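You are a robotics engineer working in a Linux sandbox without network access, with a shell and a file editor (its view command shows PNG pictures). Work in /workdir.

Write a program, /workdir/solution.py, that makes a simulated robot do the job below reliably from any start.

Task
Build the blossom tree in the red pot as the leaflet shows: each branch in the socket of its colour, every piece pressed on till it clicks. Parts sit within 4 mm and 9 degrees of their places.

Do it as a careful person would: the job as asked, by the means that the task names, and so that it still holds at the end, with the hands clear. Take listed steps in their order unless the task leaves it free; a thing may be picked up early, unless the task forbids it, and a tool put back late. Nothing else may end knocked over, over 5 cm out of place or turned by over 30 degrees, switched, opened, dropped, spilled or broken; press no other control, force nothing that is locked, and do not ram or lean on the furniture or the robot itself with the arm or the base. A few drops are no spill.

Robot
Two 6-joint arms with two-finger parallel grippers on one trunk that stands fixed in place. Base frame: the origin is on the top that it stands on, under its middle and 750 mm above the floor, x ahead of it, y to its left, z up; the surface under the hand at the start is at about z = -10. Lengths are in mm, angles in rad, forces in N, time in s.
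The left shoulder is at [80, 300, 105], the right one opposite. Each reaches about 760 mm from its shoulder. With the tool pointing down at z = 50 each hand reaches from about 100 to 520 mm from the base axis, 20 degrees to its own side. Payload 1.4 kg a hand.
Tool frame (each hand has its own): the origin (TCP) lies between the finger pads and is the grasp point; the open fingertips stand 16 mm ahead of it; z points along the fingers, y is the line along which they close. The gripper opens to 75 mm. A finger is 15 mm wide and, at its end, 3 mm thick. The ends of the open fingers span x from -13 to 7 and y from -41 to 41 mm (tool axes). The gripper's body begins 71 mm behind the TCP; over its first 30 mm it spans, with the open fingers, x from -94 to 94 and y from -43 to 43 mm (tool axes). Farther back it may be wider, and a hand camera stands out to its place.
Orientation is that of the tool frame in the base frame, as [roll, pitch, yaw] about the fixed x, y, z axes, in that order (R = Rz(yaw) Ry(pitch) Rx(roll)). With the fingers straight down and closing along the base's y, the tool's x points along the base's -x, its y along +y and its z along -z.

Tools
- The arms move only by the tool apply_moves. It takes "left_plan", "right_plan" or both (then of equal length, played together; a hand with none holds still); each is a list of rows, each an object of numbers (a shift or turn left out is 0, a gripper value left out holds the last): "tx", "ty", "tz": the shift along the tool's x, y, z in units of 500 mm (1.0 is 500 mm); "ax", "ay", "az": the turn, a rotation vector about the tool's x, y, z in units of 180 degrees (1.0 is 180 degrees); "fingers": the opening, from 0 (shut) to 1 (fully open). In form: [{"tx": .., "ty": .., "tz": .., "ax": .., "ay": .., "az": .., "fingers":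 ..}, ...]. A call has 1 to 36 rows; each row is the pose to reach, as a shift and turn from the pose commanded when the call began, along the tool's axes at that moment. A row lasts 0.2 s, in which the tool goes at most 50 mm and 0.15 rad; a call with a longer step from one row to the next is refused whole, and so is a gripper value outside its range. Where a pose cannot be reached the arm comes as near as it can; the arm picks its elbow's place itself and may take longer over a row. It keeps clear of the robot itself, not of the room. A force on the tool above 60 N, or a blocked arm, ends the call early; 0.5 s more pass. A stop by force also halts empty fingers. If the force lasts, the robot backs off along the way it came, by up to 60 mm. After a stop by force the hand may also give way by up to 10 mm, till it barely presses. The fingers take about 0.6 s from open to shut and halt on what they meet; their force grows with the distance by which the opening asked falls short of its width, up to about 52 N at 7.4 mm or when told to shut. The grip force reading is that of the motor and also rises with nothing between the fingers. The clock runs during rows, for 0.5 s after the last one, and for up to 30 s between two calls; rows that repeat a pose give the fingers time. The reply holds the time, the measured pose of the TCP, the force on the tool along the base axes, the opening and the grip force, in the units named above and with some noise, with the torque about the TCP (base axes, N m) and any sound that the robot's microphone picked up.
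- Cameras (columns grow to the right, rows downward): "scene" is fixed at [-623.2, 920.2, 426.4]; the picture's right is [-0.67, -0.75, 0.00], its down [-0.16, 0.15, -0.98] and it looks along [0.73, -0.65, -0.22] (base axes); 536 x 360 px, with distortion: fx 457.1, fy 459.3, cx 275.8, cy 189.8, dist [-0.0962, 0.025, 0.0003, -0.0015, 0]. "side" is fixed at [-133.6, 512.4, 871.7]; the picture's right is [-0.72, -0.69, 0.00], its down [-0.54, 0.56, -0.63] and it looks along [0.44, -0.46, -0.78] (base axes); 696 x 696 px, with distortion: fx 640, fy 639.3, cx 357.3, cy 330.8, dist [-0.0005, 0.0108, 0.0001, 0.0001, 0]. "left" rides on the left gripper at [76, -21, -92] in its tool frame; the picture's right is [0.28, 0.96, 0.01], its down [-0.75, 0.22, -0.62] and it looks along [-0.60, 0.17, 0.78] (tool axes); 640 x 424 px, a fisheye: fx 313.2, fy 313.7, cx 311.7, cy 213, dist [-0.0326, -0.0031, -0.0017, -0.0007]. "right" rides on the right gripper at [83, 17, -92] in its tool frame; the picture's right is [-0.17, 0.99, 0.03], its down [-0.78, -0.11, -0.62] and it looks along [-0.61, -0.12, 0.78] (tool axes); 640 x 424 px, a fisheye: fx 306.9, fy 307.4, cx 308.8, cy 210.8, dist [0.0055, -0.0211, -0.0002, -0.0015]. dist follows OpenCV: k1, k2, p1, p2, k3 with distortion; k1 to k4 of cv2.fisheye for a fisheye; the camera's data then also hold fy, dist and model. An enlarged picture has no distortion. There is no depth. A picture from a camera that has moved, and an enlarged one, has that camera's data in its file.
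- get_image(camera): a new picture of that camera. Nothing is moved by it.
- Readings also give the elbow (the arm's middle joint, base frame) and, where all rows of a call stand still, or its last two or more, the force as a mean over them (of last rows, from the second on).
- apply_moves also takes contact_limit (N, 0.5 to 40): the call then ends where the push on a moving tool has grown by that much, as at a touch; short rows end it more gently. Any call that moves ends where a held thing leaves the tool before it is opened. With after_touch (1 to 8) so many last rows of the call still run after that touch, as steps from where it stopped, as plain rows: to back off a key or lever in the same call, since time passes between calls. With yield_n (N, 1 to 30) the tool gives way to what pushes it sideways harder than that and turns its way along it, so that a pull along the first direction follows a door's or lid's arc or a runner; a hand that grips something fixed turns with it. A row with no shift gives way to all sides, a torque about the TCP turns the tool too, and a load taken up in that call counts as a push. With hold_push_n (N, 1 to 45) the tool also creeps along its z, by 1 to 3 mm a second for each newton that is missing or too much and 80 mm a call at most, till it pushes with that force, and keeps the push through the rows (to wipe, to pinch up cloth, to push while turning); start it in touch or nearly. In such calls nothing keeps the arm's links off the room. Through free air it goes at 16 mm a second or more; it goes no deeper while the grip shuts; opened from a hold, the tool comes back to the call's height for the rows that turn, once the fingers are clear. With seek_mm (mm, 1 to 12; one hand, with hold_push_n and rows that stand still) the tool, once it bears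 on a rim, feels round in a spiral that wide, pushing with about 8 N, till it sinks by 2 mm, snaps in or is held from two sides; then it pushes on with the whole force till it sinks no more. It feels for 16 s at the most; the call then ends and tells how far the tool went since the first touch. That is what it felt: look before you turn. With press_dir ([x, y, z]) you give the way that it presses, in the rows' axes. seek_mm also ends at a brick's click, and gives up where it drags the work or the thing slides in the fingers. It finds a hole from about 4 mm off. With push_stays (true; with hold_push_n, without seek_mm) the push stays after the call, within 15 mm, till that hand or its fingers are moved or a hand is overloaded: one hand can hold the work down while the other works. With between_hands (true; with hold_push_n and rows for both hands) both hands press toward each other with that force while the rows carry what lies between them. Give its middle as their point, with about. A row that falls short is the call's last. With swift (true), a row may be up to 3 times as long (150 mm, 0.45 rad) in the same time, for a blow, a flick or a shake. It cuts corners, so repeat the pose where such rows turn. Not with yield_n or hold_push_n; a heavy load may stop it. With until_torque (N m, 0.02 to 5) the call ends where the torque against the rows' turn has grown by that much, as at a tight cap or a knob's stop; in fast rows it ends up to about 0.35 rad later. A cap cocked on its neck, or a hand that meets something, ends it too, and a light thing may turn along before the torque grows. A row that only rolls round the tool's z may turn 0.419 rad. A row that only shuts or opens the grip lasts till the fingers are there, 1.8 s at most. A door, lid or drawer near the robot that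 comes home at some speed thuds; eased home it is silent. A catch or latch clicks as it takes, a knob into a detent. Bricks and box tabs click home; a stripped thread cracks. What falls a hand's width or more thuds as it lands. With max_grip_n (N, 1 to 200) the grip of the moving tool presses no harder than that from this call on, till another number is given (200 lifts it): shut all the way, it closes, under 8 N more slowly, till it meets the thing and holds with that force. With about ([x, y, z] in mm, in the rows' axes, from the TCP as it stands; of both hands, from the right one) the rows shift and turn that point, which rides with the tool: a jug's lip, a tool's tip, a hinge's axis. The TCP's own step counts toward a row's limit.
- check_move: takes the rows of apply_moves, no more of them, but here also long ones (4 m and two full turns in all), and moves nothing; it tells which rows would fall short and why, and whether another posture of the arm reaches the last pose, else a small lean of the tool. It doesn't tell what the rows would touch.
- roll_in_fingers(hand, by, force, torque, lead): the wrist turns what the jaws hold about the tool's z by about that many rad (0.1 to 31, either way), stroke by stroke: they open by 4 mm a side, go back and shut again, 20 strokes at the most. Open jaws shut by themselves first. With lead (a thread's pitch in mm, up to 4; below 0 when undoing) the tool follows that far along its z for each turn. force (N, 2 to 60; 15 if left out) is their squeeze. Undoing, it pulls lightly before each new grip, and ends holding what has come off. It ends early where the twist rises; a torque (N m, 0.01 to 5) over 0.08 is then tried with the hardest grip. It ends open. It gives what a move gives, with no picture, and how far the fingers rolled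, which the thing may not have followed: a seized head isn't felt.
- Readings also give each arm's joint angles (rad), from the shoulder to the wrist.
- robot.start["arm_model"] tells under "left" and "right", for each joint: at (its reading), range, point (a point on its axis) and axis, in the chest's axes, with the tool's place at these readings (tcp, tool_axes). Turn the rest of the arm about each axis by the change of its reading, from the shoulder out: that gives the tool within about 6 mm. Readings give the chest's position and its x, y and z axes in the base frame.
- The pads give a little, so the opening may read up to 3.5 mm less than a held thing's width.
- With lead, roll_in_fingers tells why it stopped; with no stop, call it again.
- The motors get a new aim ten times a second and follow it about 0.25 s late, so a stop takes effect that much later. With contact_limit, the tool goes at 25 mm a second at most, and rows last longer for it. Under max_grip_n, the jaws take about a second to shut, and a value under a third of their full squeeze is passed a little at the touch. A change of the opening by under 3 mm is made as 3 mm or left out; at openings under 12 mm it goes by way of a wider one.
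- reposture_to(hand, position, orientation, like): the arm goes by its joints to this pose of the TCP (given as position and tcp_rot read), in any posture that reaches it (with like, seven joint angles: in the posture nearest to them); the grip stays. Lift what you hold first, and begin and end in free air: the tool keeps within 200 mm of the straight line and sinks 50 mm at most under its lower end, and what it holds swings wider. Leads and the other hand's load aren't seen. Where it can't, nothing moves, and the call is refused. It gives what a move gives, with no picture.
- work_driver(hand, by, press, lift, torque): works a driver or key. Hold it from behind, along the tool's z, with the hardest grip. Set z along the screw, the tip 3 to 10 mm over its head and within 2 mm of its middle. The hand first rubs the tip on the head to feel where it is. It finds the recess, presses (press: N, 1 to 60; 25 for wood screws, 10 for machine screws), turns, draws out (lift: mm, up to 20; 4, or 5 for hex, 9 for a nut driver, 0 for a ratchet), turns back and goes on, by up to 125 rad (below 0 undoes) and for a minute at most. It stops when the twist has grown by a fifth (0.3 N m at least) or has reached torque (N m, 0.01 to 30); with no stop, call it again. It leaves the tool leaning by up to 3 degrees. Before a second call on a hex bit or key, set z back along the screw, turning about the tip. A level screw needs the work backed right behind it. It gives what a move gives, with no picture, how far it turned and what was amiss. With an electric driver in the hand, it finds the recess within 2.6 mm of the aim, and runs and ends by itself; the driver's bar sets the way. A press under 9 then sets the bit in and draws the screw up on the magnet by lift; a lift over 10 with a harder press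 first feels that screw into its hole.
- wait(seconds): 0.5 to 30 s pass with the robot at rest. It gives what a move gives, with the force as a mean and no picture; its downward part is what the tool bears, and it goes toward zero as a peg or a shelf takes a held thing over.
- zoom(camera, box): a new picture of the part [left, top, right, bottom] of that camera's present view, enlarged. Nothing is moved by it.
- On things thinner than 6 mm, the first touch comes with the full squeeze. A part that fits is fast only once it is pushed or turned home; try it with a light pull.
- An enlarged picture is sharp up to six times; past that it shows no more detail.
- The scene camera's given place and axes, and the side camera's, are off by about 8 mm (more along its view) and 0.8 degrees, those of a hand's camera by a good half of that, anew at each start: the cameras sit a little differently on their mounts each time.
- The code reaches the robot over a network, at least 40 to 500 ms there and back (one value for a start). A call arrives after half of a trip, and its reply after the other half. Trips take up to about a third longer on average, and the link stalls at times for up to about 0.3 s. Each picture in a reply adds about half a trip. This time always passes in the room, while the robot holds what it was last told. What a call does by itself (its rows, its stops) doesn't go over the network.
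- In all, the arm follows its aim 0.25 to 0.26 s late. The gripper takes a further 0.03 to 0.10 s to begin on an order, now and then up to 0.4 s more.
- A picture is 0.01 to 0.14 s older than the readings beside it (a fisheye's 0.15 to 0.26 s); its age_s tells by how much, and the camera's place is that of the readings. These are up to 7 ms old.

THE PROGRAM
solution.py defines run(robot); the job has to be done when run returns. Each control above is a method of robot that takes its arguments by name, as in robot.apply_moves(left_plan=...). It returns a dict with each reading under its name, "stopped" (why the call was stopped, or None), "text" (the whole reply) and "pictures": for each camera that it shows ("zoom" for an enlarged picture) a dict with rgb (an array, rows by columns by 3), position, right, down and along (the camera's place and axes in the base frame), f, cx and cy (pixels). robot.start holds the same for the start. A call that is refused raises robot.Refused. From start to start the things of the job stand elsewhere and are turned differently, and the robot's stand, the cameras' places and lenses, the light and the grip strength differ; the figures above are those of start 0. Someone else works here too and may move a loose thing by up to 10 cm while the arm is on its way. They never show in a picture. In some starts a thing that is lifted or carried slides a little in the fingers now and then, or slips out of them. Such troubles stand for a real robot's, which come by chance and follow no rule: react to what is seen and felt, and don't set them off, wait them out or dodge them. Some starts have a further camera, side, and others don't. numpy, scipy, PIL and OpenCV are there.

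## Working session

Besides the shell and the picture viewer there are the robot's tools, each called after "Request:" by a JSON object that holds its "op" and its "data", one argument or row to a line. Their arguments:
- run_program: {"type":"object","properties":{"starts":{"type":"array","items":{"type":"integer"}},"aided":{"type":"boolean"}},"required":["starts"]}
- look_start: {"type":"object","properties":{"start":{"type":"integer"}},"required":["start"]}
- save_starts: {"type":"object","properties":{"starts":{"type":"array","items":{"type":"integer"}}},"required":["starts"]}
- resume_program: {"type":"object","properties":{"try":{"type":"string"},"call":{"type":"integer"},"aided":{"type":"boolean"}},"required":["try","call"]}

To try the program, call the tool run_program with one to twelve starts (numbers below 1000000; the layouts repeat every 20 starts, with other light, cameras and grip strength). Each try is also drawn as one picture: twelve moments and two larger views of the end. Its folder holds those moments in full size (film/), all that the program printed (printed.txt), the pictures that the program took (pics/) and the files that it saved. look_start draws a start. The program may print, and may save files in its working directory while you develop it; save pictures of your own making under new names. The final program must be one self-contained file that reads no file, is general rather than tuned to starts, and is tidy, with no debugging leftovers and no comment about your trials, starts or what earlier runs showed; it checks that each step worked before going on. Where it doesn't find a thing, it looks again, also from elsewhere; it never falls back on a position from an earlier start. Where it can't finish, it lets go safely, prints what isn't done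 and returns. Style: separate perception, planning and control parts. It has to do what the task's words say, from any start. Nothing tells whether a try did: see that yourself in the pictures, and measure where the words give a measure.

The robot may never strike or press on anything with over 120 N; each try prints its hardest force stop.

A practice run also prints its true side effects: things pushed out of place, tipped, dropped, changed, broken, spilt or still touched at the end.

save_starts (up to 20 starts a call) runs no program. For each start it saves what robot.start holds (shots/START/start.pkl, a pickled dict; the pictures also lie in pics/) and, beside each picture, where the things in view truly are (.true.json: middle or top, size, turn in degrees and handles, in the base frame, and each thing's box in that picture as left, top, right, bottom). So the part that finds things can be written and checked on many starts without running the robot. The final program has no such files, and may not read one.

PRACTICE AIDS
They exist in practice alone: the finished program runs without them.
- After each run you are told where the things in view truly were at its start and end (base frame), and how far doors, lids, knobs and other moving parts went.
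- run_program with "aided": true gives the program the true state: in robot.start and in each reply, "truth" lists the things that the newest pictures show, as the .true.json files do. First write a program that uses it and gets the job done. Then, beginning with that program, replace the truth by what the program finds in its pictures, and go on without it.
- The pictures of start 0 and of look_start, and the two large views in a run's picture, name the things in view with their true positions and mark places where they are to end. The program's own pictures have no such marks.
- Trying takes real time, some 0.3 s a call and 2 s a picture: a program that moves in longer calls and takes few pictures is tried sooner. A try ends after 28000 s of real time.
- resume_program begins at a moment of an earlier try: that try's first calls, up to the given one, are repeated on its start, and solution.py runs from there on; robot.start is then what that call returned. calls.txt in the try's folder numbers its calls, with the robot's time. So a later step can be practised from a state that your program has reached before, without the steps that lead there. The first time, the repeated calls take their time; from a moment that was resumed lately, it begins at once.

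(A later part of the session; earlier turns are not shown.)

```bash
cd /workdir/src; cat 00_geometry.py 10_robot.py 20_kit.py
```

```text
"""Builds the blossom tree in the red pot.

Parts of this file: geometry, the robot's and the kit's shapes, perception, planning, control
and the job itself.  Lengths are in mm, angles in rad and forces in N.
"""
from contextlib import ExitStack, contextmanager, suppress
from copy import copy
from operator import itemgetter

import cv2
import numpy as np
from scipy.interpolate import CubicSpline
from scipy.linalg import block_diag
from scipy.spatial.distance import cdist
from scipy.spatial.transform import Rotation

# ======================================================================================
# Geometry
# ======================================================================================

DEG = np.pi / 180
X, Y, Z = np.eye(3)
norm, first = np.linalg.norm, itemgetter(0)


def turn(vector):
    return Rotation.from_rotvec(vector).as_matrix()


def turn_vector(matrix):
    return Rotation.from_matrix(matrix[..., :3, :3]).as_rotvec()


def skew(v):
    return np.array([[0, -v[2], v[1]], [v[2], 0, -v[0]], [-v[1], v[0], 0]])


def about(axis, angle):
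    """Rotation matrices about a unit axis, for one angle or many."""
    k, angle = skew(axis), np.asarray(angle, float)[..., None, None]
    return np.eye(3) + np.sin(angle) * k + (1 - np.cos(angle)) * (k @ k)


def pose(rotation=np.eye(3), at=(0, 0, 0)):
    at = np.asarray(at, float)
    out = np.zeros(np.broadcast_shapes(rotation.shape[:-2], at.shape[:-1]) + (4, 4))
    out[..., :3, :3], out[..., :3, 3], out[..., 3, 3] = rotation, at, 1
    return out


def upright(at, yaw=0.0):
    return pose(about(Z, yaw), at)


def small_pose(step):
    return pose(turn(step[3:]), step[:3])


def inverse(frame):
    return pose(frame[:3, :3].T, -frame[:3, :3].T @ frame[:3, 3])


def carry(frame, points):
    """Points given in a frame (or in each of many), in the axes that the frame is given in."""
    if frame.ndim == 2:
        return np.asarray(points) @ frame[:3, :3].T + frame[:3, 3]
    return points @ frame[..., :3, :3].swapaxes(-1, -2) + frame[..., None, :3, 3]


def raised(frame, height):
    return pose(at=np.multiply.outer(height, Z)) @ frame


def adjoint(frame):
    """Takes a small motion (shift, turn) in a frame's own axes to the outer axes."""
    out = np.zeros((6, 6))
    out[:3, :3] = out[3:, 3:] = frame[:3, :3]
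    out[:3, 3:] = skew(frame[:3, 3]) @ frame[:3, :3]
    return out


def between(start, end, shares):
    """Poses on the straight way from start to end."""
    shares = np.asarray(shares, float)[:, None]
    spin = turn(shares * turn_vector(end[:3, :3] @ start[:3, :3].T))
    return pose(spin @ start[:3, :3], start[:3, 3] + shares * (end - start)[:3, 3])


def yaw_of(frame):
    return np.arctan2(frame[1, 0], frame[0, 0])


def lean_of(frame):
    return np.arccos(np.clip(frame[2, 2], -1, 1))


def unit(v):
    return v / norm(v, axis=-1, keepdims=True)


def ring(count, phase=0.0):
    angles = phase + np.arange(count) * 2 * np.pi / count
    return np.c_[np.cos(angles), np.sin(angles), np.zeros(count)]
# ======================================================================================
# The robot's shape
# ======================================================================================

SHOULDERS = {"left": np.array([60, 300, 105.1]), "right": np.array([60, -300, 105.1])}
JOINT_AXES = np.array([Z, Y, Y, Y, Z, X])
JOINT_POINTS = np.array([[0, 0, 0], [20, 0, 0], [20, 0, 264], [265, 0, 324], [339, 0, 324],
                         [339, 0, 324.0]])
TOOL_AT_ZERO = pose(about(Y, np.pi / 2), [505.3, 0, 280])
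JOINT_LOW = np.array([-2.58, -1.535, -1.33, -1.535, -1.535, -2.059])
JOINT_HIGH = np.array([2.58, 2.059, 1.483, 1.535, 1.535, 2.059])
JOINT_STIFFNESS = np.array([80, 80, 80, 10, 10, 10]) * 1000.0  # N mm / rad
JOINT_FRICTION = np.array([0.26, 0.33, 0.07, 0.23, 0.19, 0.12]) * DEG  # as a lag behind the aim
SWING_BACKLASH = 0.12 * DEG
LINK_MASSES = [(1, 1.4, [20, 0, 132]), (2, 1.0, [140, 0, 315]), (3, 0.45, [320, 0, 350]),
               (4, 0.4, [370, 0, 324]), (5, 0.7, [420, 0, 315])]
FULL_OPENING = 75.0


def links(joints):
    """How each link has moved from the zero posture, in the shoulder's frame."""
    out, frame = [], np.eye(4)
    for i, (axis, point) in enumerate(zip(JOINT_AXES, JOINT_POINTS)):
        rotation = about(axis, joints[..., i])
        frame = frame @ pose(rotation, point - rotation @ point)
        out.append(frame)
    return out


def tool_pose(joints):
    return links(joints)[-1] @ TOOL_AT_ZERO


def joint_twists(joints):
    """The motion that a turn of each joint causes, as columns, about the shoulder's origin."""
    return np.array([adjoint(frame) @ np.r_[np.cross(point, axis), axis]
                     for frame, axis, point in zip(links(joints), JOINT_AXES, JOINT_POINTS)]).T


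def weight_torques(joints):
    """What the arm's own weight puts on each joint, in N m."""
    frames, twists, out = links(joints), joint_twists(joints), np.zeros(6)
    for link, mass, centre in LINK_MASSES:
        force = -9.81e-3 * mass * Z
        load = np.r_[force, np.cross(carry(frames[link], centre), force)]
        out[:link + 1] += (twists.T @ load)[:link + 1]
    return out


def joints_for(tool):
    """Elbow-up joint angles for tool poses in the shoulder's frame; NaN where out of reach."""
    wrist = tool[..., :3, 3] + tool[..., :3, :3] @ np.array([-44, 0, -166.3])
    swing = np.arctan2(wrist[..., 1], wrist[..., 0])
    m = about(Z, -swing) @ tool[..., :3, :3] @ TOOL_AT_ZERO[:3, :3].T
    pitch = np.arctan2(-m[..., 2, 0], m[..., 0, 0])
    out = np.hypot(wrist[..., 0], wrist[..., 1]) - 74 * np.cos(pitch) - 20
    up = wrist[..., 2] + 74 * np.sin(pitch)
    upper, fore, span = 264, np.hypot(245, 60), np.hypot(out, up)
    with np.errstate(invalid="ignore"):
        rise = np.arctan2(up, out) + np.arccos((upper**2 + span**2 - fore**2) / (2 * upper * span))
    shoulder = np.pi / 2 - rise
    elbow = (np.arctan2(60, 245) - shoulder
             - np.arctan2(up - upper * np.sin(rise), out - upper * np.cos(rise)))
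    return np.stack([swing, shoulder, elbow, pitch - shoulder - elbow,
                     np.arcsin(np.clip(m[..., 1, 0], -1, 1)),
                     np.arctan2(-m[..., 1, 2], m[..., 1, 1])], -1)


def joint_room(joints):
    """Distance to the nearest joint limit; negative beyond it or out of reach."""
    return np.nan_to_num(np.minimum(joints - JOINT_LOW, JOINT_HIGH - joints).min(-1), nan=-1)


def unfolded(joints):
    """How much farther than they must wrist and hand keep from the shoulder's post and its axis."""
    frames = links(np.nan_to_num(joints))
    balls = [(frames[3], [[265, 0, 324], [302, 0, 324], [339, 0, 324]], 143),
             (frames[5], [[395, 0, 324], [450, 0, 324], [505, 0, 324]], 131)]
    out = (carry(frames[3], JOINT_POINTS[4:5])[..., 0, :] * frames[0][..., :3, 0]).sum(-1) - 65
    for frame, points, radius in balls:
        points = carry(frame, np.array(points, float))
        nearest = np.clip(points[..., 2:], -105, 0) * Z
        out = np.minimum(out, norm(points - nearest, axis=-1).min(-1) - radius)
    return out


def tool_turn(heading, tilt, roll=0.0):
    """Fingers down, then tilted to point towards the heading and rolled about it."""
    return about(Z, heading) @ about(X, roll) @ about(Y, -tilt) @ np.diag([-1.0, 1, -1])


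def ball_row(start, end, count):
    """Balls (x, y, z, radius) from one to another."""
    return np.linspace(start, end, count)


LINK_BALLS = [
    ball_row([0, 0, -80, 60], [15, 0, 0, 62], 3),
    ball_row([20, 0, 45, 48], [20, 0, 264, 48], 7),
    np.vstack([[[20, 0, 264, 58], [60, 0, 310, 52]],
               ball_row([100, 0, 324, 42], [265, 0, 324, 44], 6)]),
    ball_row([300, 0, 350, 44], [339, 0, 380, 46], 2),
    ball_row([339, 0, 324, 44], [390, 0, 324, 38], 3),
]
# Sections of a finger: z, front x, back x, thickness.
FINGER_SECTIONS = np.array([[15.8, 7, -4.2, 2.7], [-11, 7, -26.8, 7.5], [-41, 7, -56, 18],
                            [-72, 7, -94, 26]])
FINGERTIP = np.array([1.4, 0, 15.8])
PINCH = FINGERTIP - 7 * Z  # where things are held


def swivels(angles):
    """Turns about the line between the fingers' pads, in the tool's frame."""
    return pose(about(Y, angles), PINCH) @ pose(at=-PINCH)


def finger_solids(opening):
    solids = []
    for side in (1, -1):
        rims = [np.array([[x, side * (opening / 2 + y), z] for x in (front, back)
                          for y in (0, thick)]) for z, front, back, thick in FINGER_SECTIONS]
        solids += [(colour, np.vstack(rims[i:i + 2]))
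                   for i, colour in enumerate(("finger", "robot", "robot"))]
    return solids


def finger_section(z):
    return [np.interp(-z, -FINGER_SECTIONS[:, 0], FINGER_SECTIONS[:, i]) for i in (1, 2, 3)]


def in_fingers(points, opening, margin=0.5):
    """Whether points in the tool's frame lie inside a finger."""
    x, y, z = points[..., 0], abs(points[..., 1]) - opening / 2, points[..., 2]
    front, back, thick = finger_section(z)
    return np.max([x - front, back - x, -y, y - thick, z - FINGERTIP[2]], 0) < margin


def hand_balls(opening, camera_at):
    """Balls that cover the fingers, the gripper's body and the camera, in the tool's frame."""
    rows = []
    for z in (14.5, 11.5, 8, 4, -1, -7, -14, -22, -32, -44, -60):
        front, back, thick = finger_section(z)
        r, count = thick / 2, int((front - back) / (1.3 * thick)) + 1
        for y in (opening / 2 + r, -opening / 2 - r):
            rows.append(ball_row([front - r, y, z, 1.15 * r], [back + r, y, z, 1.15 * r], count))
    rows += [ball_row([x, -32, -86, 20], [x, 32, -86, 20], 4) for x in (-10, -44, -78)]
    lens = np.r_[camera_at + [8, 0, -8], 20]
    rows += [ball_row([5, 0, -105, 12], lens - [12, 0, 5, 7], 5), [lens]]
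    return np.vstack(rows)
# ======================================================================================
# The kit's shapes, at nominal size; the true size is one common factor that is measured
# ======================================================================================

# How each material looks: hue and its tolerance (degrees), least and most saturation, least and
# most brightness.
HUES = {
    "bark": (18, 16, 0.25, 0.6, 0, 115), "pin": (72, 16, 0.35, 0.85, 50, 999),
    "red": (358, 17, 0.45, 1, 0, 999), "blue": (222, 22, 0.45, 1, 0, 999),
    "green": (130, 24, 0.42, 1, 0, 999), "white": (0, 180, 0, 0.14, 110, 999),
    "stem": (95, 28, 0.42, 1, 0, 130), "petal": (49, 12, 0.6, 1, 0, 999),
    "leaf": (112, 26, 0.45, 1, 0, 999), "dark": (25, 40, 0, 0.5, 0, 90),
    "finger": (0, 180, 0, 0.15, 0, 90),
}
MATERIALS = list(HUES) + ["robot", "plain"]  # the last two only hide what lies behind them
PLAIN = MATERIALS.index("plain")


class Shape:
    """Convex solids for the cameras, balls and boxes for the planner, and colour probes.

    A probe (point, material, weight) tells what a search should or should not see at a point.
    """

    def __init__(self, solids, balls=(), boxes=(), probes=()):
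        self.materials = np.array([MATERIALS.index(material) for material, _ in solids])
        self.points = np.vstack([points for _, points in solids])
        self.starts = np.cumsum([0] + [len(points) for _, points in solids])
        self.centre = (self.points.min(0) + self.points.max(0)) / 2
        self.size = 2 * norm(self.points - self.centre, axis=1).max()
        self.balls = np.vstack(balls) if len(balls) else np.zeros((0, 4))
        self.boxes, self.probes = list(boxes), list(probes)


def lathe(profile, at=(0, 0, 0)):
    return np.vstack([1.008 * r * ring(20) + z * Z for r, z in profile]) + at


def block(levels, frame=np.eye(4)):
    return carry(frame, [[i * x, j * y, z] for x, y, z in levels for i in (1, -1) for j in (1, -1)])


def oval(levels, count=72):
    rim = ring(count) / norm(ring(count), 3.94, axis=1, keepdims=True)
    return np.vstack([rim * [x, y, 0] + z * Z for x, y, z in levels])


def box(low, high):
    """A box for the planner: its middle's frame and its half sizes."""
    return pose(at=np.add(low, high) / 2), np.subtract(high, low) / 2


def balls_at(centres, radius):
    return np.c_[centres, np.full(len(centres), radius)]


def limb_curve(knots):
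    return CubicSpline(np.linspace(0, 1, len(knots)), knots)


def limb(knots, pieces, material="bark"):
    """Solids and balls of a bent limb through knots (x, y, z, radius)."""
    curve, shares = limb_curve(knots), np.linspace(0, 1, pieces + 1)
    along = unit(curve(shares, 1)[:, :3])
    u = unit(np.cross(along, np.cross(along[0], along[-1] + [0.013, 0.017, 0.01])))
    rims = [c[:3] + 1.008 * c[3] * ring(20) @ np.array([a, b, Z])
            for c, a, b in zip(curve(shares), u, np.cross(along, u))]
    return ([(material, np.vstack(rims[i:i + 2])) for i in range(pieces)],
            curve(np.linspace(0, 1, 2 * pieces)))


PIN_HEIGHT, COLLAR_HEIGHT = 8.8, 4.5


def twig(knots, pieces=6):
    """A limb that ends in a collar with an upright pin."""
    solids, balls = limb(knots, pieces)
    pin = knots[-1, :3] + COLLAR_HEIGHT * Z
    solids += [("pin", lathe([(1.95, 0), (1.95, 6.4), (1.56, 7.8), (0.88, PIN_HEIGHT)], pin)),
               ("bark", lathe([(4.0, -COLLAR_HEIGHT), (4.45, -1.6), (4.45, 0)], pin))]
    probes = [(b[:3], "bark", 0.3) for b in balls[1::2]] + [(pin + 4 * Z, "pin", 1.0)]
    return solids, np.vstack([balls, [*(pin - 2 * Z), 5], [*(pin + 6 * Z), 3]]), probes


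BRANCH_LENGTHS = {"red": 100.9, "blue": 95.7, "white": 88.75, "green": 82.9}
BRANCH_PINS = {"tip": (100, 0, 38.6), "left": (48.8, 26.5, 44.7), "right": (49.8, -27.6, 32.7)}
BRANCH_LIMBS = {
    "tip": [(6.25, -0.25, 9.5, 5.07), (16.7, 1.84, 11.0, 5.25), (35.6, 1.55, 12.7, 4.58),
            (58, -3.1, 13.1, 4.32), (84, -0.7, 16.85, 3.78)],
    "left": [(29.1, 2.9, 12.9, 4.04), (42.9, 19.6, 22.9, 3.47)],
    "right": [(29.7, 0.6, 12.3, 3.96), (43.4, -19.25, 11.1, 3.51)],
}
BRANCH_PEG, BRANCH_CUBE_TOP, BRANCH_IN_RACK = 15.0, 14.4, 20.5


def branch_stretch(colour):
    return np.array([BRANCH_LENGTHS[colour] / 100, 1, 1, 1])


def branch_pin(colour, name):
    return BRANCH_PINS[name] * branch_stretch(colour)[:3]


def branch_knots(colour, name):
    end = branch_pin(colour, name) - COLLAR_HEIGHT * Z
    return np.vstack([BRANCH_LIMBS[name] * branch_stretch(colour), [*end, 3.18]])


def branch_shape(colour):
    """The origin is under the middle of the coloured cube; x runs outwards along the limb."""
    stretch = branch_stretch(colour)
    solids = [(colour, block([(6.74, 6.44, 0), (6.74, 6.44, 12.4), (5.1, 4.45, BRANCH_CUBE_TOP)]))]
    balls = [balls_at(block([(3.4, 3.1, 3.3), (3.4, 3.1, 10.5)]), 4),
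             ball_row([0, 0, -4, 4], [0, 0, 4 - BRANCH_PEG, 4], 2)]
    probes = [(3.5 * side + 9 * Z, colour, 1.0) for side in ring(4)]
    probes += [(20 * side + 7 * Z, colour, -0.3) for side in ring(6)]
    for name in BRANCH_LIMBS:
        part = twig(branch_knots(colour, name), 10 if name == "tip" else 6)
        solids, balls, probes = solids + part[0], balls + [part[1]], probes + part[2]
    probes += [(np.array([x, y, 14]) * stretch[:3], "bark", -0.5)
               for x in (14, 72, 84) for y in (-13, 13)]
    return Shape(solids, balls, probes=probes)


TRUNK_STEM = [(1.7, 6.4, 4.8, 10.1), (-1.35, -3.2, 26.7, 10.8), (-1.0, 0, 48.8, 9.5),
              (1.4, 3.0, 70.8, 8.5), (-2.3, -5.0, 92.7, 5.4)]
CROWN_PINS = {"left": np.array([-7.24, 24.02, 129.56]), "right": np.array([-4.46, -24.5, 117.72])}
CROWN_LIMBS = {"left": [(0.1, -0.16, 89.9, 5.5), (-4.7, 16.3, 108.1, 4.3)],
               "right": [(-0.1, -2.0, 89.1, 5.4), (-3.1, -17.9, 98.2, 4.4)]}
SOCKETS = {"red": upright((-15.24, -26.48, 37.29), -119.75 * DEG),
           "blue": upright((-12.36, 27.96, 46.98), 113.7 * DEG),
           "white": upright((21.92, -20.87, 62.89), -43.5 * DEG),
           "green": upright((23.02, 19.88, 72.61), 40.0 * DEG)}
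TRUNK_PEG, TRUNK_IN_STAND, TRUNK_FORK = 19.8, 23.6, np.array([-1.0, -2.0, 96.0])


def trunk_shape():
    """The origin is under the middle of the foot; the axes are those of the pot."""
    solids, stem = limb(TRUNK_STEM, 10)
    solids.append(("bark", lathe([(15, 0), (11.2, 16)], -0.3 * X)))
    balls = [stem, balls_at(9 * ring(8) + 4 * Z, 6),
             ball_row([0, 0, -5, 8], [0, 0, 6 - TRUNK_PEG, 8], 2)]
    probes = [(b[:3], "bark", 0.3) for b in stem[::2]]
    for name, knots in CROWN_LIMBS.items():
        part = twig(np.vstack([knots, [*(CROWN_PINS[name] - COLLAR_HEIGHT * Z), 2.84]]))
        solids, balls, probes = solids + part[0], balls + [part[1]], probes + part[2]
    for colour, seat in SOCKETS.items():
        x, y, z = seat[:3, 3]
        solids.append((colour, block([(7.5, 6.6, -17.6), (8.1, 7.15, -16.6), (8.1, 7.15, -0.7),
                                      (7.4, 6.5, 0)], seat)))
        stub = limb([(0.2 * x, 0.2 * y, z - 30, 5.5), (0.6 * x, 0.6 * y, z - 27, 5),
                     (x, y, z - 21, 4)], 3, "plain")
        solids += stub[0]
        balls += [stub[1], balls_at(block([(4.1, 3.2, -4.2), (4.1, 3.2, -13.4)], seat), 4.8)]
        probes += [(seat[:3, 3] - 7 * Z + 4 * side, colour, 0.5) for side in ring(4)]
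    return Shape(solids, balls, probes=probes)


POT_HEIGHT, POT_FOOT, POT_LEAST_WEIGHT = 44.4, (49.25, 66.6), 7.2


def pot_shape():
    """The origin is on top of the socket; the front, with the yellow mark, faces along -x."""
    solids = [("red", oval([(62, 83.6, -1.2), (62.9, 84.74, -2.55), (62.3, 84.6, -7.8)])),
              ("plain", oval([(59.8, 82.9, -6.6), (*POT_FOOT, -POT_HEIGHT)])),
              ("dark", block([(10.4, 12.3, -3.8), (10.4, 12.3, -0.4), (10, 11.9, 0)]))]
    probes = [(p, "red", 1.0) for p in oval([(57, 79, 0)], 24)]
    probes += [(p, "red", -0.7) for p in oval([(71, 93, 0)], 24)]
    probes += [(p, "red", -0.4) for p in oval([(38, 58, 0), (20, 30, 0)], 12)]
    return Shape(solids, boxes=[box((-62, -84, -POT_HEIGHT), (62, 84, 1))], probes=probes)


# Rings of five petals: distance and height of a petal's middle, half its length, its slope, and
# the turn of the ring.
PETAL_RINGS = [(8.63, 14.36, 8.0, 0.5, 0.0), (6.94, 17.1, 8.47, 0.7, 36 * DEG)]
PETALS = {"blossom": ("petal", 6.9), "sprig": ("leaf", 4.0)}  # material and half width
FLOWER_STEM = [(4.44, 0), (4.78, 6.7), (7.1, 11.6)]
FLOWER_HEAD, FLOWER_WIDTH, BOARD_HEIGHT = 18.0, 27.8, 10.0
FLOWER_RESTS = (0, 56, 90, 180)  # the leans at which a flower can lie, in degrees


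def flower_shape(kind, pinch=X, ratio=1.0):
    """The origin is under the middle of the stem.  A grip squashes it to a ratio along a line."""
    material, width = PETALS[kind]
    solids = [("stem", lathe(FLOWER_STEM[i:i + 2])) for i in range(len(FLOWER_STEM) - 1)]
    solids.append((material, lathe([(5.2, 12.6), (3.7, 20)])))
    for out, up, length, slope, phase in PETAL_RINGS:
        petal = np.vstack([ring(12) * [length, width, 0] + z * Z for z in (-0.27, 0.27)])
        petal = carry(pose(about(Y, -slope), (out, 0, up)), petal)
        solids += [(material, petal @ about(Z, phase + k * 72 * DEG).T) for k in range(5)]
    squash = np.eye(3) - (1 - ratio) * np.outer(pinch, pinch)
    balls = [[0, 0, 4.5, 5], [0, 0, 14, 8], balls_at(10.5 * ring(10) + FLOWER_HEAD * Z, 5)]
    return Shape([(material, points @ squash) for material, points in solids], balls)
```

```bash
cd /workdir/src; cat 30_perception.py
```

```text
# ======================================================================================
# Perception: one Kalman filter holds the errors of both arms and the poses of all things.
# It is fed by the outlines of the things in the pictures of the hands' cameras.
# ======================================================================================


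class Belief:
    """What is known of the arms and the things, with the covariance of its errors."""

    def __init__(self):
        self.cov = np.zeros((0, 0))
        self.scale, self.scale_index = 1.0, self.reserve([0.05]).start
        self.table, self.table_index = -5.0, self.reserve([6.0]).start
        self.arms, self.things, self.fixtures = [], [], []

    def reserve(self, spreads):
        old = len(self.cov)
        self.cov = np.pad(self.cov, (0, len(spreads)))
        self.cov[old:, old:] = np.diag(np.square(spreads))
        return slice(old, len(self.cov))

    def loosen(self, index, spreads):
        self.cov[index, index] += np.diag(np.square(spreads))

    def fade(self, index, share):
        self.cov[index] *= share
        self.cov[:, index] *= share

    def nudge(self, step):
        self.scale += step[self.scale_index]
        self.table += step[self.table_index]
        for item in self.arms + self.things:
            item.nudge(step)

    def snapshot(self):
        state = dict(vars(self), cov=self.cov.copy(), things=list(self.things))
        return [(self, state)] + [(item, dict(vars(item))) for item in self.arms + self.things]

    def restore(self, snapshot):
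        for item, state in snapshot:
            vars(item).update(state)
        self.cov, self.things = self.cov.copy(), list(self.things)

    @contextmanager
    def imagining(self):
        """Whatever is changed in the belief meanwhile is undone afterwards."""
        before = self.snapshot()
        try:
            yield
        finally:
            self.restore(before)

    def solve(self, rows, weight, pull, taken):
        """One step of an iterated update; gives the whole correction and the new covariance."""
        spread = self.cov @ rows.T
        gain = spread @ np.linalg.inv(np.eye(len(rows)) + weight @ rows @ spread)
        cov = self.cov - gain @ weight @ spread.T
        return gain @ (pull + weight @ rows @ taken), (cov + cov.T) / 2

    def add(self, name, shape):
        """A new thing, which is out of the way till it is found."""
        self.things.append(Thing(self, name, shape))
        return self.things[-1]


class Arm:
    """Where an arm and its camera truly are, given what its motors read."""

    SLACK = 0.09 * DEG

    def __init__(self, belief, side, mount, reading):
        self.belief, self.side, self.reading = belief, side, reading
        self.base, self.mount, self.opening = pose(at=SHOULDERS[side]), mount, FULL_OPENING
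        self.offset, self.slack, self.gains = np.zeros(6), np.zeros(6), np.ones(3)
        self.sag = np.array([0, 0.08, 0.1, 0.35, 0.5, 0.5]) * DEG
        self.base_index = belief.reserve([10, 10, 10, DEG, DEG, DEG])
        self.mount_index = belief.reserve([3, 3, 7, 0.5 * DEG, 0.5 * DEG, 0.5 * DEG])
        self.offset_index = belief.reserve(np.array([1, 1, 1, 4, 3, 5]) * DEG)
        self.sag_index = belief.reserve(np.array([0, 0.06, 0.08, 0.3, 0.4, 0.4]) * DEG)
        self.slack_index = belief.reserve(np.full(6, self.SLACK))
        self.load = weight_torques(reading)

    def read(self, reading, opening):
        """Takes in new motor readings; the unexplained part of the error fades with motion."""
        share = np.exp(-norm(reading - self.reading) / 0.3 - 0.03)
        self.belief.fade(self.slack_index, share)
        self.belief.loosen(self.slack_index, np.full(6, self.SLACK * np.sqrt(1 - share**2)))
        self.slack = self.slack * share
        self.reading, self.opening, self.load = reading, opening, weight_torques(reading)

    def nudge(self, step):
        self.base = self.base @ small_pose(step[self.base_index])
        self.mount = self.mount @ small_pose(step[self.mount_index])
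        self.offset = self.offset + step[self.offset_index]
        self.sag = self.sag + step[self.sag_index]
        self.slack = self.slack + step[self.slack_index]

    def joints(self):
        return self.reading + self.offset + self.sag * self.load + self.slack

    def reading_for(self, joints):
        rough = joints - self.offset - self.slack
        return rough - self.sag * weight_torques(rough)

    def joints_for(self, tool):
        return joints_for(inverse(self.base) @ tool)

    def room(self, joints):
        return joint_room(joints - self.offset)

    def pose(self):
        return self.base @ tool_pose(self.joints())

    def camera(self):
        return self.pose() @ self.mount

    def motion(self):
        """How the tool moves with each error of the belief."""
        out = np.zeros((6, len(self.belief.cov)))
        twists = adjoint(self.base) @ joint_twists(self.joints())
        out[:, self.base_index] = adjoint(self.base)
        out[:, self.offset_index] = out[:, self.slack_index] = twists
        out[:, self.sag_index] = twists * self.load
        return out

    def camera_motion(self):
        out = self.motion()
        out[:, self.mount_index] = adjoint(self.camera())
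        return out


class Thing:
    """A part whose pose is kept relative to its holder: the room (None), an arm or a part."""

    turn_known, taken_from = False, None

    def __init__(self, belief, name, shape):
        self.belief, self.name, self.shape = belief, name, shape
        self.holder, self.local, self.index = None, pose(at=-500 * X), belief.reserve(np.zeros(6))

    def nudge(self, step):
        self.local = self.local @ small_pose(step[self.index])

    def pose(self):
        return self.local if self.holder is None else self.holder.pose() @ self.local

    def point(self, nominal):
        return carry(self.pose(), self.belief.scale * np.asarray(nominal, float))

    def centre(self):
        return self.point(self.shape.centre)

    def doubt(self):
        """How uncertain its place is against its holder, or against the hand that knows it best."""
        movers = [self.holder] if self.holder else self.belief.arms
        rows = [(adjoint(inverse(self.pose())) @ (self.motion() - m.motion()))[:3] for m in movers]
        return min(np.sqrt(np.diag(row @ self.belief.cov @ row.T).max()) for row in rows)

    def root(self):
        return self.holder.root() if isinstance(self.holder, Thing) else self

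    def motion(self):
        size = (6, len(self.belief.cov))
        out = np.zeros(size) if self.holder is None else self.holder.motion()
        out[:, self.index] = adjoint(self.pose())
        return out

    def put(self, holder, local, spreads):
        self.holder, self.local = holder, local
        self.belief.fade(self.index, 0)
        self.belief.loosen(self.index, spreads)

    def stand(self, frame, height, shift=4.0, spin=4 * DEG):
        """Sets it upright at a nominal height over the table."""
        belief, up, self.turn_known = self.belief, self.index.start + 2, False
        frame = raised(frame, belief.table + belief.scale * height - frame[2, 3])
        self.put(None, frame, [shift, shift, 0.5, 0.3 * DEG, 0.3 * DEG, spin])
        link = np.eye(len(belief.cov))
        link[up, belief.table_index], link[up, belief.scale_index] = 1, height
        belief.cov = link @ belief.cov @ link.T

    def hand_to(self, holder):
        """Changes the holder and keeps the pose."""
        frame, motion = self.pose(), self.motion()
        self.holder, self.local = holder, frame
        if holder is not None:
            self.local, motion = inverse(holder.pose()) @ frame, motion - holder.motion()
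        link = np.eye(len(self.belief.cov))
        link[self.index] = adjoint(inverse(frame)) @ motion
        self.belief.cov = link @ self.belief.cov @ link.T

    def move_to(self, local):
        """Takes another pose in its holder, as uncertain in the holder's axes as before."""
        link = np.eye(len(self.belief.cov))
        link[self.index, self.index] = adjoint(pose(local[:3, :3].T @ self.local[:3, :3]))
        self.local, self.belief.cov = local, link @ self.belief.cov @ link.T

    def loosen(self, shift, spin, frame=None):
        """Allows for an unknown small motion, in the axes of a frame (else its own)."""
        link = np.eye(6) if frame is None else adjoint(inverse(self.pose()) @ frame)
        link = link * np.r_[np.broadcast_to(shift, 3), np.broadcast_to(spin, 3)]
        self.belief.cov[self.index, self.index] += link @ link.T


class Picture:
    """An enlarged, undistorted picture of a hand's camera, with the arm's readings."""

    def __init__(self, data, arm, reading, opening):
        self.arm, self.reading, self.opening = arm, reading, opening
        self.rgb = cv2.GaussianBlur((data["rgb"] * arm.gains).astype(np.float32), (0, 0), 0.8)
        self.focal = np.array([data["f"], data.get("fy", data["f"])])
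        self.middle = np.array([data["cx"], data["cy"]])
        self.size = np.array(self.rgb.shape[1::-1])

    def project(self, points):
        return points[..., :2] / np.maximum(points[..., 2:], 1) * self.focal + self.middle

    def share_shown(self, thing):
        pixels = self.project(carry(inverse(self.arm.camera()), thing.point(thing.shape.points)))
        return np.mean(((pixels > 0) & (pixels < self.size)).all(1))


def grey_gains(rgb):
    """Channel gains that make the commonest tint, that of table and fingers, a middle grey."""
    pixels = np.asarray(rgb, float)[::16, ::16].reshape(-1, 3) + 1
    pixels = pixels[(pixels.max(1) < 250) & (pixels.min(1) > 0.45 * pixels.max(1))]
    tints = pixels / pixels.mean(1, keepdims=True)
    alike = cdist(tints, tints) < 0.07
    grey = alike[alike.sum(1).argmax()]
    return np.sqrt(130 / np.percentile(pixels[grey], 60)) / np.median(tints[grey], 0)


def sample(image, pixels):
    return cv2.remap(image, pixels.astype(np.float32), None, cv2.INTER_LINEAR,
                     borderMode=cv2.BORDER_REPLICATE)


def likeness(rgb, look):
    """From 0 to 1, how much colours look like a material."""
    hue, saturation, value = cv2.split(cv2.cvtColor(rgb + 2, cv2.COLOR_RGB2HSV))
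    middle, tolerance, pale, deep, dim, bright = np.moveaxis(np.asarray(look, np.float32), -1, 0)
    faults = [(abs((hue - middle + 180) % 360 - 180) - tolerance) / 12,
              np.maximum(pale - saturation, saturation - deep) / 0.14,
              np.maximum(dim - value, value - bright) / 40]
    return np.exp(-sum(np.maximum(fault, 0) ** 2 for fault in faults))


def contrast(change):
    grey = change.mean(-1)
    return np.sqrt(grey**2 + 3 * ((change - grey[..., None]) ** 2).sum(-1))


def edge_score(slope, inner, outer):
    """Rates an edge by its contrast and by the material's being on its inner side only."""
    return slope / (slope + 8) * (inner - 0.6 * np.minimum(inner, outer))


class Outline:
    """Visible points of the outline of a thing or of an arm's fingertips, in its own frame."""

    def __init__(self, owner, points, normals, materials):
        self.owner, self.points, self.normals, self.materials = owner, points, normals, materials
        self.hues = np.array(list(HUES.values()))[materials]

    def place(self, picture, to_camera):
        self.scale = self.owner.belief.scale if isinstance(self.owner, Thing) else 1.0
        self.frame = to_camera @ self.owner.pose()
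        self.seen = carry(self.frame, self.scale * self.points)
        self.pixels = picture.project(self.seen)
        self.per_mm = picture.focal[0] / np.median(self.seen[:, 2])


def paint(belief, picture):
    """Draws all solids from far to near; gives the map of their numbers and their outlines."""
    to_camera, solids = inverse(picture.arm.camera()), []
    items = [(thing, thing.shape, belief.scale) for thing in belief.things]
    items += [(arm, Shape(finger_solids(arm.opening)), 1.0) for arm in belief.arms]
    for owner, shape, scale in items:
        seen = carry(to_camera @ owner.pose(), scale * shape.points)
        pixels, starts = picture.project(seen).astype(np.float32), shape.starts[:-1]
        depths = norm(np.add.reduceat(seen, starts), axis=1) / np.diff(shape.starts)
        shown = ((np.minimum.reduceat(seen[:, 2], starts) > 5)
                 & (np.maximum.reduceat(pixels, starts) > 0).all(1)
                 & (np.minimum.reduceat(pixels, starts) < picture.size).all(1))
        for i in np.flatnonzero(shown):
            hull = starts[i] + cv2.convexHull(pixels[starts[i]:shape.starts[i + 1]],
                                              returnPoints=False)[:, 0]
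            solids.append((depths[i], owner, shape.materials[i],
                           np.c_[pixels[hull], np.c_[shape.points[hull], np.ones(len(hull))]
                                 / seen[hull, 2:]]))
    solids.sort(key=lambda solid: -solid[0])
    numbers = np.full(picture.rgb.shape[:2], -1, np.int32)
    for i, solid in enumerate(solids):
        cv2.fillConvexPoly(numbers, np.round(16 * solid[3][:, :2]).astype(np.int32), i, shift=4)
    return numbers, solids


def behind_fingers(belief, picture, points):
    rays = unit(picture.arm.camera()[:3, 3] - points)
    ways = points + np.arange(0, 30, 2)[:, None, None] * rays
    return np.any([in_fingers(carry(inverse(arm.pose()), ways), arm.opening)
                   for arm in belief.arms], (0, 1))


def outlines(belief, picture, owners, spacing=4.0):
    """The outlines that the belief expects in a picture."""
    numbers, solids = paint(belief, picture)
    wanted = [i for i, solid in enumerate(solids) if solid[1] in owners and solid[2] < len(HUES)]
    if not wanted:
        return []
    begin = np.vstack([solids[i][3] for i in wanted])
    run = np.vstack([np.roll(solids[i][3], -1, 0) for i in wanted]) - begin
    lengths = norm(run[:, :2], axis=1) + 1e-9
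    ends = np.cumsum(lengths)
    marks = np.arange(spacing / 2, ends[-1], spacing)
    edge = np.searchsorted(ends, marks)
    at = begin[edge] + run[edge] * (1 - (ends[edge] - marks) / lengths[edge])[:, None]
    inside = (at[:, :2] > 6).all(1) & (at[:, :2] < picture.size - 7).all(1)
    at, edge = at[inside], edge[inside]
    normals = run[edge][:, [1, 0]] * [1, -1] / lengths[edge, None]
    number = np.repeat(wanted, [len(solids[i][3]) for i in wanted])[edge]
    materials = np.array([solid[2] for solid in solids] + [-1])

    def beside(distance):
        return numbers[tuple(np.round(at[:, :2] + distance * normals).astype(int).T[::-1])]

    free = beside(-1.2) == number
    for distance in (1.5, 4):
        behind = materials[beside(distance)]
        free &= (beside(distance) < number) & (behind != materials[number]) & (behind != PLAIN)
    out = []
    for owner in owners:
        own = free & np.array([solid[1] is owner for solid in solids])[number]
        if isinstance(owner, Thing):
            own[own] = ~behind_fingers(belief, picture, owner.point(at[own, 2:5] / at[own, 5:]))
        if own.sum() >= 12:
            out.append(Outline(owner, at[own, 2:5] / at[own, 5:], normals[own],
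                               materials[number[own]]))
    return out


def colour_share(belief, picture, thing, material):
    """How far the picture shows a material where the belief expects it on a thing."""
    numbers, solids = paint(belief, picture)
    family = [other for other in belief.things if other.root() is thing]
    own = [solid[1] in family and MATERIALS[solid[2]] == material for solid in solids]
    pixels = picture.rgb[np.array(own + [False])[numbers]]
    return likeness(pixels[None], HUES[material]).mean() if len(pixels) > 20 else 0.0


def find_edges(picture, outline, reach):
    """For each outline point: how far out along its normal the best edge lies, and its score."""
    steps = np.arange(-np.ceil(reach) - 3, np.ceil(reach) + 3.01, 0.5)
    normals = outline.normals[:, None]
    line = outline.pixels[:, None] + steps[:, None] * normals
    strip = np.mean([sample(picture.rgb, line + side * normals[..., ::-1] * [1, -1])
                     for side in (-1.5, 0, 1.5)], 0)
    slope, steps = contrast(strip[:, 8:-4] - strip[:, 4:-8]), steps[6:-6]
    like = likeness(strip, outline.hues[:, None])
    score = edge_score(slope, like[:, 2:-10], like[:, 10:-2]) * np.exp(-0.5 * (steps / reach) ** 2)
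    score = score[:, 1:-1]
    score *= (slope[:, 1:-1] >= slope[:, :-2]) & (slope[:, 1:-1] > slope[:, 2:])
    rows, best = np.arange(len(score)), score.argmax(1)
    before, peak, after = (slope[rows, best + k] for k in range(3))
    fine = np.clip(0.5 * (before - after) / (before - 2 * peak + after - 1e-6), -0.5, 0.5)
    return steps[best + 1] + 0.5 * fine, score[rows, best]


def find_shift(picture, outline, reach):
    """The shift in the picture, within reach, at which the whole outline fits best; its score."""
    cell = max(1.0, reach / 30, 0.5 * outline.per_mm)
    small = cv2.resize(picture.rgb, None, fx=1 / cell, fy=1 / cell, interpolation=cv2.INTER_AREA)
    span = int(np.ceil(reach / cell))
    chosen = slice(None, None, max(1, len(outline.pixels) // 120))
    pixels, normals = (outline.pixels[chosen] + 0.5) / cell - 0.5, outline.normals[chosen]

    def around(image, at):
        padded, (x, y) = np.pad(image, span + 4, mode="edge"), np.round(at).astype(int).T + 4
        return np.lib.stride_tricks.sliding_window_view(padded, (2 * span + 1,) * 2)[y, x]

    slope, inner, outer = np.zeros((3, len(pixels), 2 * span + 1, 2 * span + 1), np.float32)
    across, down = (cv2.Sobel(small, -1, *order, scale=0.25) for order in ((1, 0), (0, 1)))
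    slopes = [contrast(np.float32(x) * across + np.float32(y) * down) for x, y, _ in ring(16)[:8]]
    bins = np.round(np.arctan2(normals[:, 1], normals[:, 0]) * 8 / np.pi) % 8
    for k in range(8):
        slope[bins == k] = around(np.maximum(slopes[k] - slopes[k - 4], 0) / 2, pixels[bins == k])
    for material in set(outline.materials[chosen]):
        like, own = likeness(small, HUES[MATERIALS[material]]), outline.materials[chosen] == material
        inner[own], outer[own] = (around(like, (pixels + d * normals)[own]) for d in (-1.5, 1.5))
    shifts = np.stack(np.meshgrid(*[np.arange(-span, span + 1)] * 2), -1)
    total = edge_score(slope, inner, outer).mean(0) * (1 - 0.15 * (shifts**2).sum(2) / span**2)
    return cell * shifts.reshape(-1, 2)[total.argmax()], total.max()


def relative_rows(belief, picture, owner, camera_motion):
    """How an owner's pose against the camera, and its size, change with the belief's errors."""
    rows = np.zeros((7, len(belief.cov)))
    rows[:6] = adjoint(inverse(owner.pose())) @ (owner.motion() - camera_motion)
    rows[6, belief.scale_index] = isinstance(owner, Thing)
    return rows


def outline_rows(picture, outline):
    """How far each outline point moves along its normal with the owner's pose and size."""
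    seen = outline.seen
    sideways = outline.normals * picture.focal / seen[:, 2:]
    slope = np.c_[sideways, -(sideways * seen[:, :2]).sum(1) / seen[:, 2]] @ outline.frame[:3, :3]
    return np.c_[slope, np.cross(outline.scale * outline.points, slope),
                 (slope * outline.points).sum(1)]


def evidence(outline, rows, misses, weights):
    """Condenses edge measurements, allowing for blur and for the shapes' own small errors."""
    rows = np.c_[rows, np.ones(len(rows))]
    weight, pull = rows.T @ (rows * weights[:, None]), rows.T @ (weights * misses)
    blur = weight[:7, 7] / (weight[7, 7] + 1 / 0.4**2)
    weight, pull = weight[:7, :7] - np.outer(blur, weight[7, :7]), pull[:7] - blur * pull[7]
    centre = outline.scale * outline.points.mean(0)
    noise = np.zeros((7, 7))
    noise[:6, :6] = adjoint(pose(at=centre)) * ([0.06] * 3 + [0.15 * DEG] * 3)
    noise[:3, 6] = 0.004 * outline.seen.mean(0) @ outline.frame[:3, :3]
    soften = np.linalg.inv(np.eye(7) + weight @ noise @ noise.T)
    return soften @ weight, soften @ pull


def align(belief, picture, owners):
    """Fits the belief to a picture; gives for each owner the share of its outline that fits."""
    taken, cov, shares = np.zeros(len(belief.cov)), belief.cov, {}
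    for stage, reach_mm in enumerate((None, 3.0, 2.0, 1.3, 0.8, 0.5)):
        if stage in (0, 1, 3):
            expected = outlines(belief, picture, owners)
        to_camera, motion = inverse(picture.arm.camera()), picture.arm.camera_motion()
        parts, shares = [], {}
        for outline in expected:
            outline.place(picture, to_camera)
            link, rows = relative_rows(belief, picture, outline.owner, motion), outline_rows(
                picture, outline)
            doubt = np.sqrt(np.percentile((rows @ (link @ belief.cov @ link.T) * rows).sum(1), 90))
            if reach_mm is None:
                if doubt < outline.per_mm:
                    continue
                shift, _ = find_shift(picture, outline, min(3 * doubt, 200))
                misses = outline.normals @ shift
                weights = np.full(len(rows), 8 / len(rows) / outline.per_mm**2)
            else:
                reach = max(2.5, min(reach_mm * outline.per_mm * max(1, doubt / outline.per_mm / 6),
                                     3 * doubt + outline.per_mm))
                misses, scores = find_edges(picture, outline, reach)
                weights = ((scores > 0.08) * np.minimum(scores / 0.3, 1) / 2
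                           / (1 + (misses / (0.4 * reach)) ** 2) ** 2 / max(1, reach / 4) ** 2)
                near = abs(misses) < max(1.2, 0.3 * outline.per_mm)
                shares[outline.owner] = np.mean((scores > 0.08) & near)
            parts.append((link, *evidence(outline, rows, misses, weights)))
        if parts:
            link, weights, pulls = zip(*parts)
            step, cov = belief.solve(np.vstack(link), block_diag(*weights), np.hstack(pulls), taken)
            belief.nudge(step - taken)
            taken = step
    belief.cov = cov
    return shares


FITS = 0.4  # the share of an outline that has to lie on edges for a thing to count as seen


def observe(belief, picture, owners):
    """Takes in those of the owners that the picture bears out; gives their shares."""
    picture.arm.read(picture.reading, picture.opening)
    before = belief.snapshot()
    while owners:
        shares = align(belief, picture, owners)
        owners = [owner for owner, share in shares.items() if share >= FITS]
        if len(owners) == len(shares):
            return shares
        belief.restore(before)
    return {}


def locate(belief, picture, thing, guesses, reach_mm, companions=()):
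    """Fits a thing from the likeliest of some guessed poses in its holder; gives its share."""
    picture.arm.read(picture.reading, picture.opening)
    before, to_camera, rated = belief.snapshot(), inverse(picture.arm.camera()), []
    for guess in guesses:
        thing.local = guess
        for outline in outlines(belief, picture, [thing]):
            outline.place(picture, to_camera)
            rated.append((find_shift(picture, outline, reach_mm * outline.per_mm)[1], guess))
    best, result = 0.0, before
    for _, guess in sorted(rated, key=lambda pair: -pair[0])[:3]:
        belief.restore(before)
        thing.move_to(guess)
        share = observe(belief, picture, [thing, *companions]).get(thing, 0.0)
        if share > best + 0.02:
            best, result = share, belief.snapshot()
    belief.restore(result)
    return best


def fit_mount(belief, pictures):
    """Finds a camera's place on its hand from pictures of the fingers; tells if that worked."""
    arm, before = pictures[0].arm, belief.snapshot()
    best, result = 0.7, before
    for depth in (0, 5, -5, 10, -10, 15, -15):
        belief.restore(before)
        arm.mount = arm.mount @ pose(at=depth * Z)
        share = min(observe(belief, picture, [arm]).get(arm, 0) for picture in pictures)
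        if share > best + 0.02:
            best, result = share, belief.snapshot()
    belief.restore(result)
    return result is not before


def sweep(belief, pictures, shape, height, area, yaws, sizes=(1.0,), cell=2.0, count=3):
    """Searches an area of the table for an upright shape; gives the best (score, pose) pairs."""
    margin = int(max(norm(p[:2]) for p, _, _ in shape.probes) * belief.scale * max(sizes) / cell) + 2
    xs, ys = (np.arange(low - margin * cell, high + margin * cell, cell) for low, high in area)
    grid = np.stack([*np.meshgrid(xs, ys, indexing="ij"), np.zeros((len(xs), len(ys)))], -1)
    floor, views, layers = belief.table + belief.scale * height, [], {}
    for picture in pictures:
        with belief.imagining():
            picture.arm.read(picture.reading, picture.opening)
            numbers, solids = paint(belief, picture)
            clear = np.float32([isinstance(s[1], Thing) for s in solids] + [True])[numbers]
            clear[[0, -1]] = clear[:, [0, -1]] = 0
            views.append((picture, inverse(picture.arm.camera()), clear))

    def layer(material, z):
        if (material, z) not in layers:
            total, seen = 0, 0.3
            for picture, to_camera, clear in views:
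                pixels = picture.project(carry(to_camera, grid + (floor + z) * Z))
                shown = sample(clear, pixels)
                total = total + shown * likeness(sample(picture.rgb, pixels), HUES[material]) ** 2
                seen = seen + shown
            layers[material, z] = cv2.GaussianBlur(total / seen, (0, 0), 0.7)
        return layers[material, z]

    rows, columns = len(xs) - 2 * margin, len(ys) - 2 * margin
    best, best_yaw = np.full((rows, columns), -np.inf), np.zeros((rows, columns))
    points = np.array([point for point, _, _ in shape.probes])
    for yaw in yaws:
        for size in sizes:
            score = np.zeros((rows, columns), np.float32)
            placed = belief.scale * size * points @ about(Z, yaw).T
            for (x, y, z), (_, material, weight) in zip(placed, shape.probes):
                i, j = margin + round(x / cell), margin + round(y / cell)
                score += weight * layer(material, 3 * round(z / 3))[i:i + rows, j:j + columns]
            best_yaw[score > best] = yaw
            best = np.maximum(best, score)
    best /= sum(max(weight, 0) for _, _, weight in shape.probes)
    places, found = grid[margin:-margin, margin:-margin] + floor * Z, []
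    for _ in range(count):
        peak = np.unravel_index(best.argmax(), best.shape)
        found.append((best[peak], upright(places[peak], best_yaw[peak])))
        best[norm(places - places[peak], axis=2) < 22] = -np.inf
    return found


def spot_flowers(belief, picture, area, cell=2.0):
    """Yellow and green patches of a flower's size that no known thing explains.

    Gives for each a score, its kind and points of its line of sight, from the height of a flower's
    head on the board down to that of one on the table.
    """
    picture.arm.read(picture.reading, picture.opening)
    height, eye = belief.scale * (BOARD_HEIGHT + FLOWER_HEAD), picture.arm.camera()[:3, 3]
    xs, ys = (np.arange(low, high, cell) for low, high in area)
    grid = np.stack(np.meshgrid(xs, ys, belief.table + height, indexing="ij"), -1)[:, :, 0]
    pixels = picture.project(carry(inverse(picture.arm.camera()), grid))
    free = cv2.erode(np.float32(paint(belief, picture)[0] < 0), np.ones((5, 5)), borderValue=0)
    shown, (red, green, blue) = sample(free, pixels), cv2.split(sample(picture.rgb, pixels))
    offsets = cell / belief.scale * np.moveaxis(np.mgrid[-15:16, -15:16], 0, -1)

    def patch(radius, at=(0, 0)):
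        inside = np.float32(norm(offsets - at, axis=2) < radius)
        return inside / inside.sum()

    tints = {"blossom": green - blue - 3 * np.maximum(green - red, 0),
             "sprig": np.minimum(2 * (green - red), green - blue)}
    spots = []
    for kind, tint in tints.items():
        tint = np.maximum(tint, 0)
        middle = cv2.filter2D(tint, -1, patch(13))
        around = np.sort([cv2.filter2D(tint, -1, patch(5, 23 * at[:2])) for at in ring(10)], 0)
        score = (middle - around[-4:].mean(0)) / (middle + 25)
        peaks = ((score == cv2.dilate(score, np.uint8(patch(24) > 0))) & (score > 0.2)
                 & (cv2.filter2D(shown, -1, patch(15)) > 0.9))
        spots += [(value, kind, np.linspace(at, at + 22 * (at - eye) / (eye - at)[2], 5))
                  for value, at in zip(score[peaks], grid[peaks])]
    return spots
```

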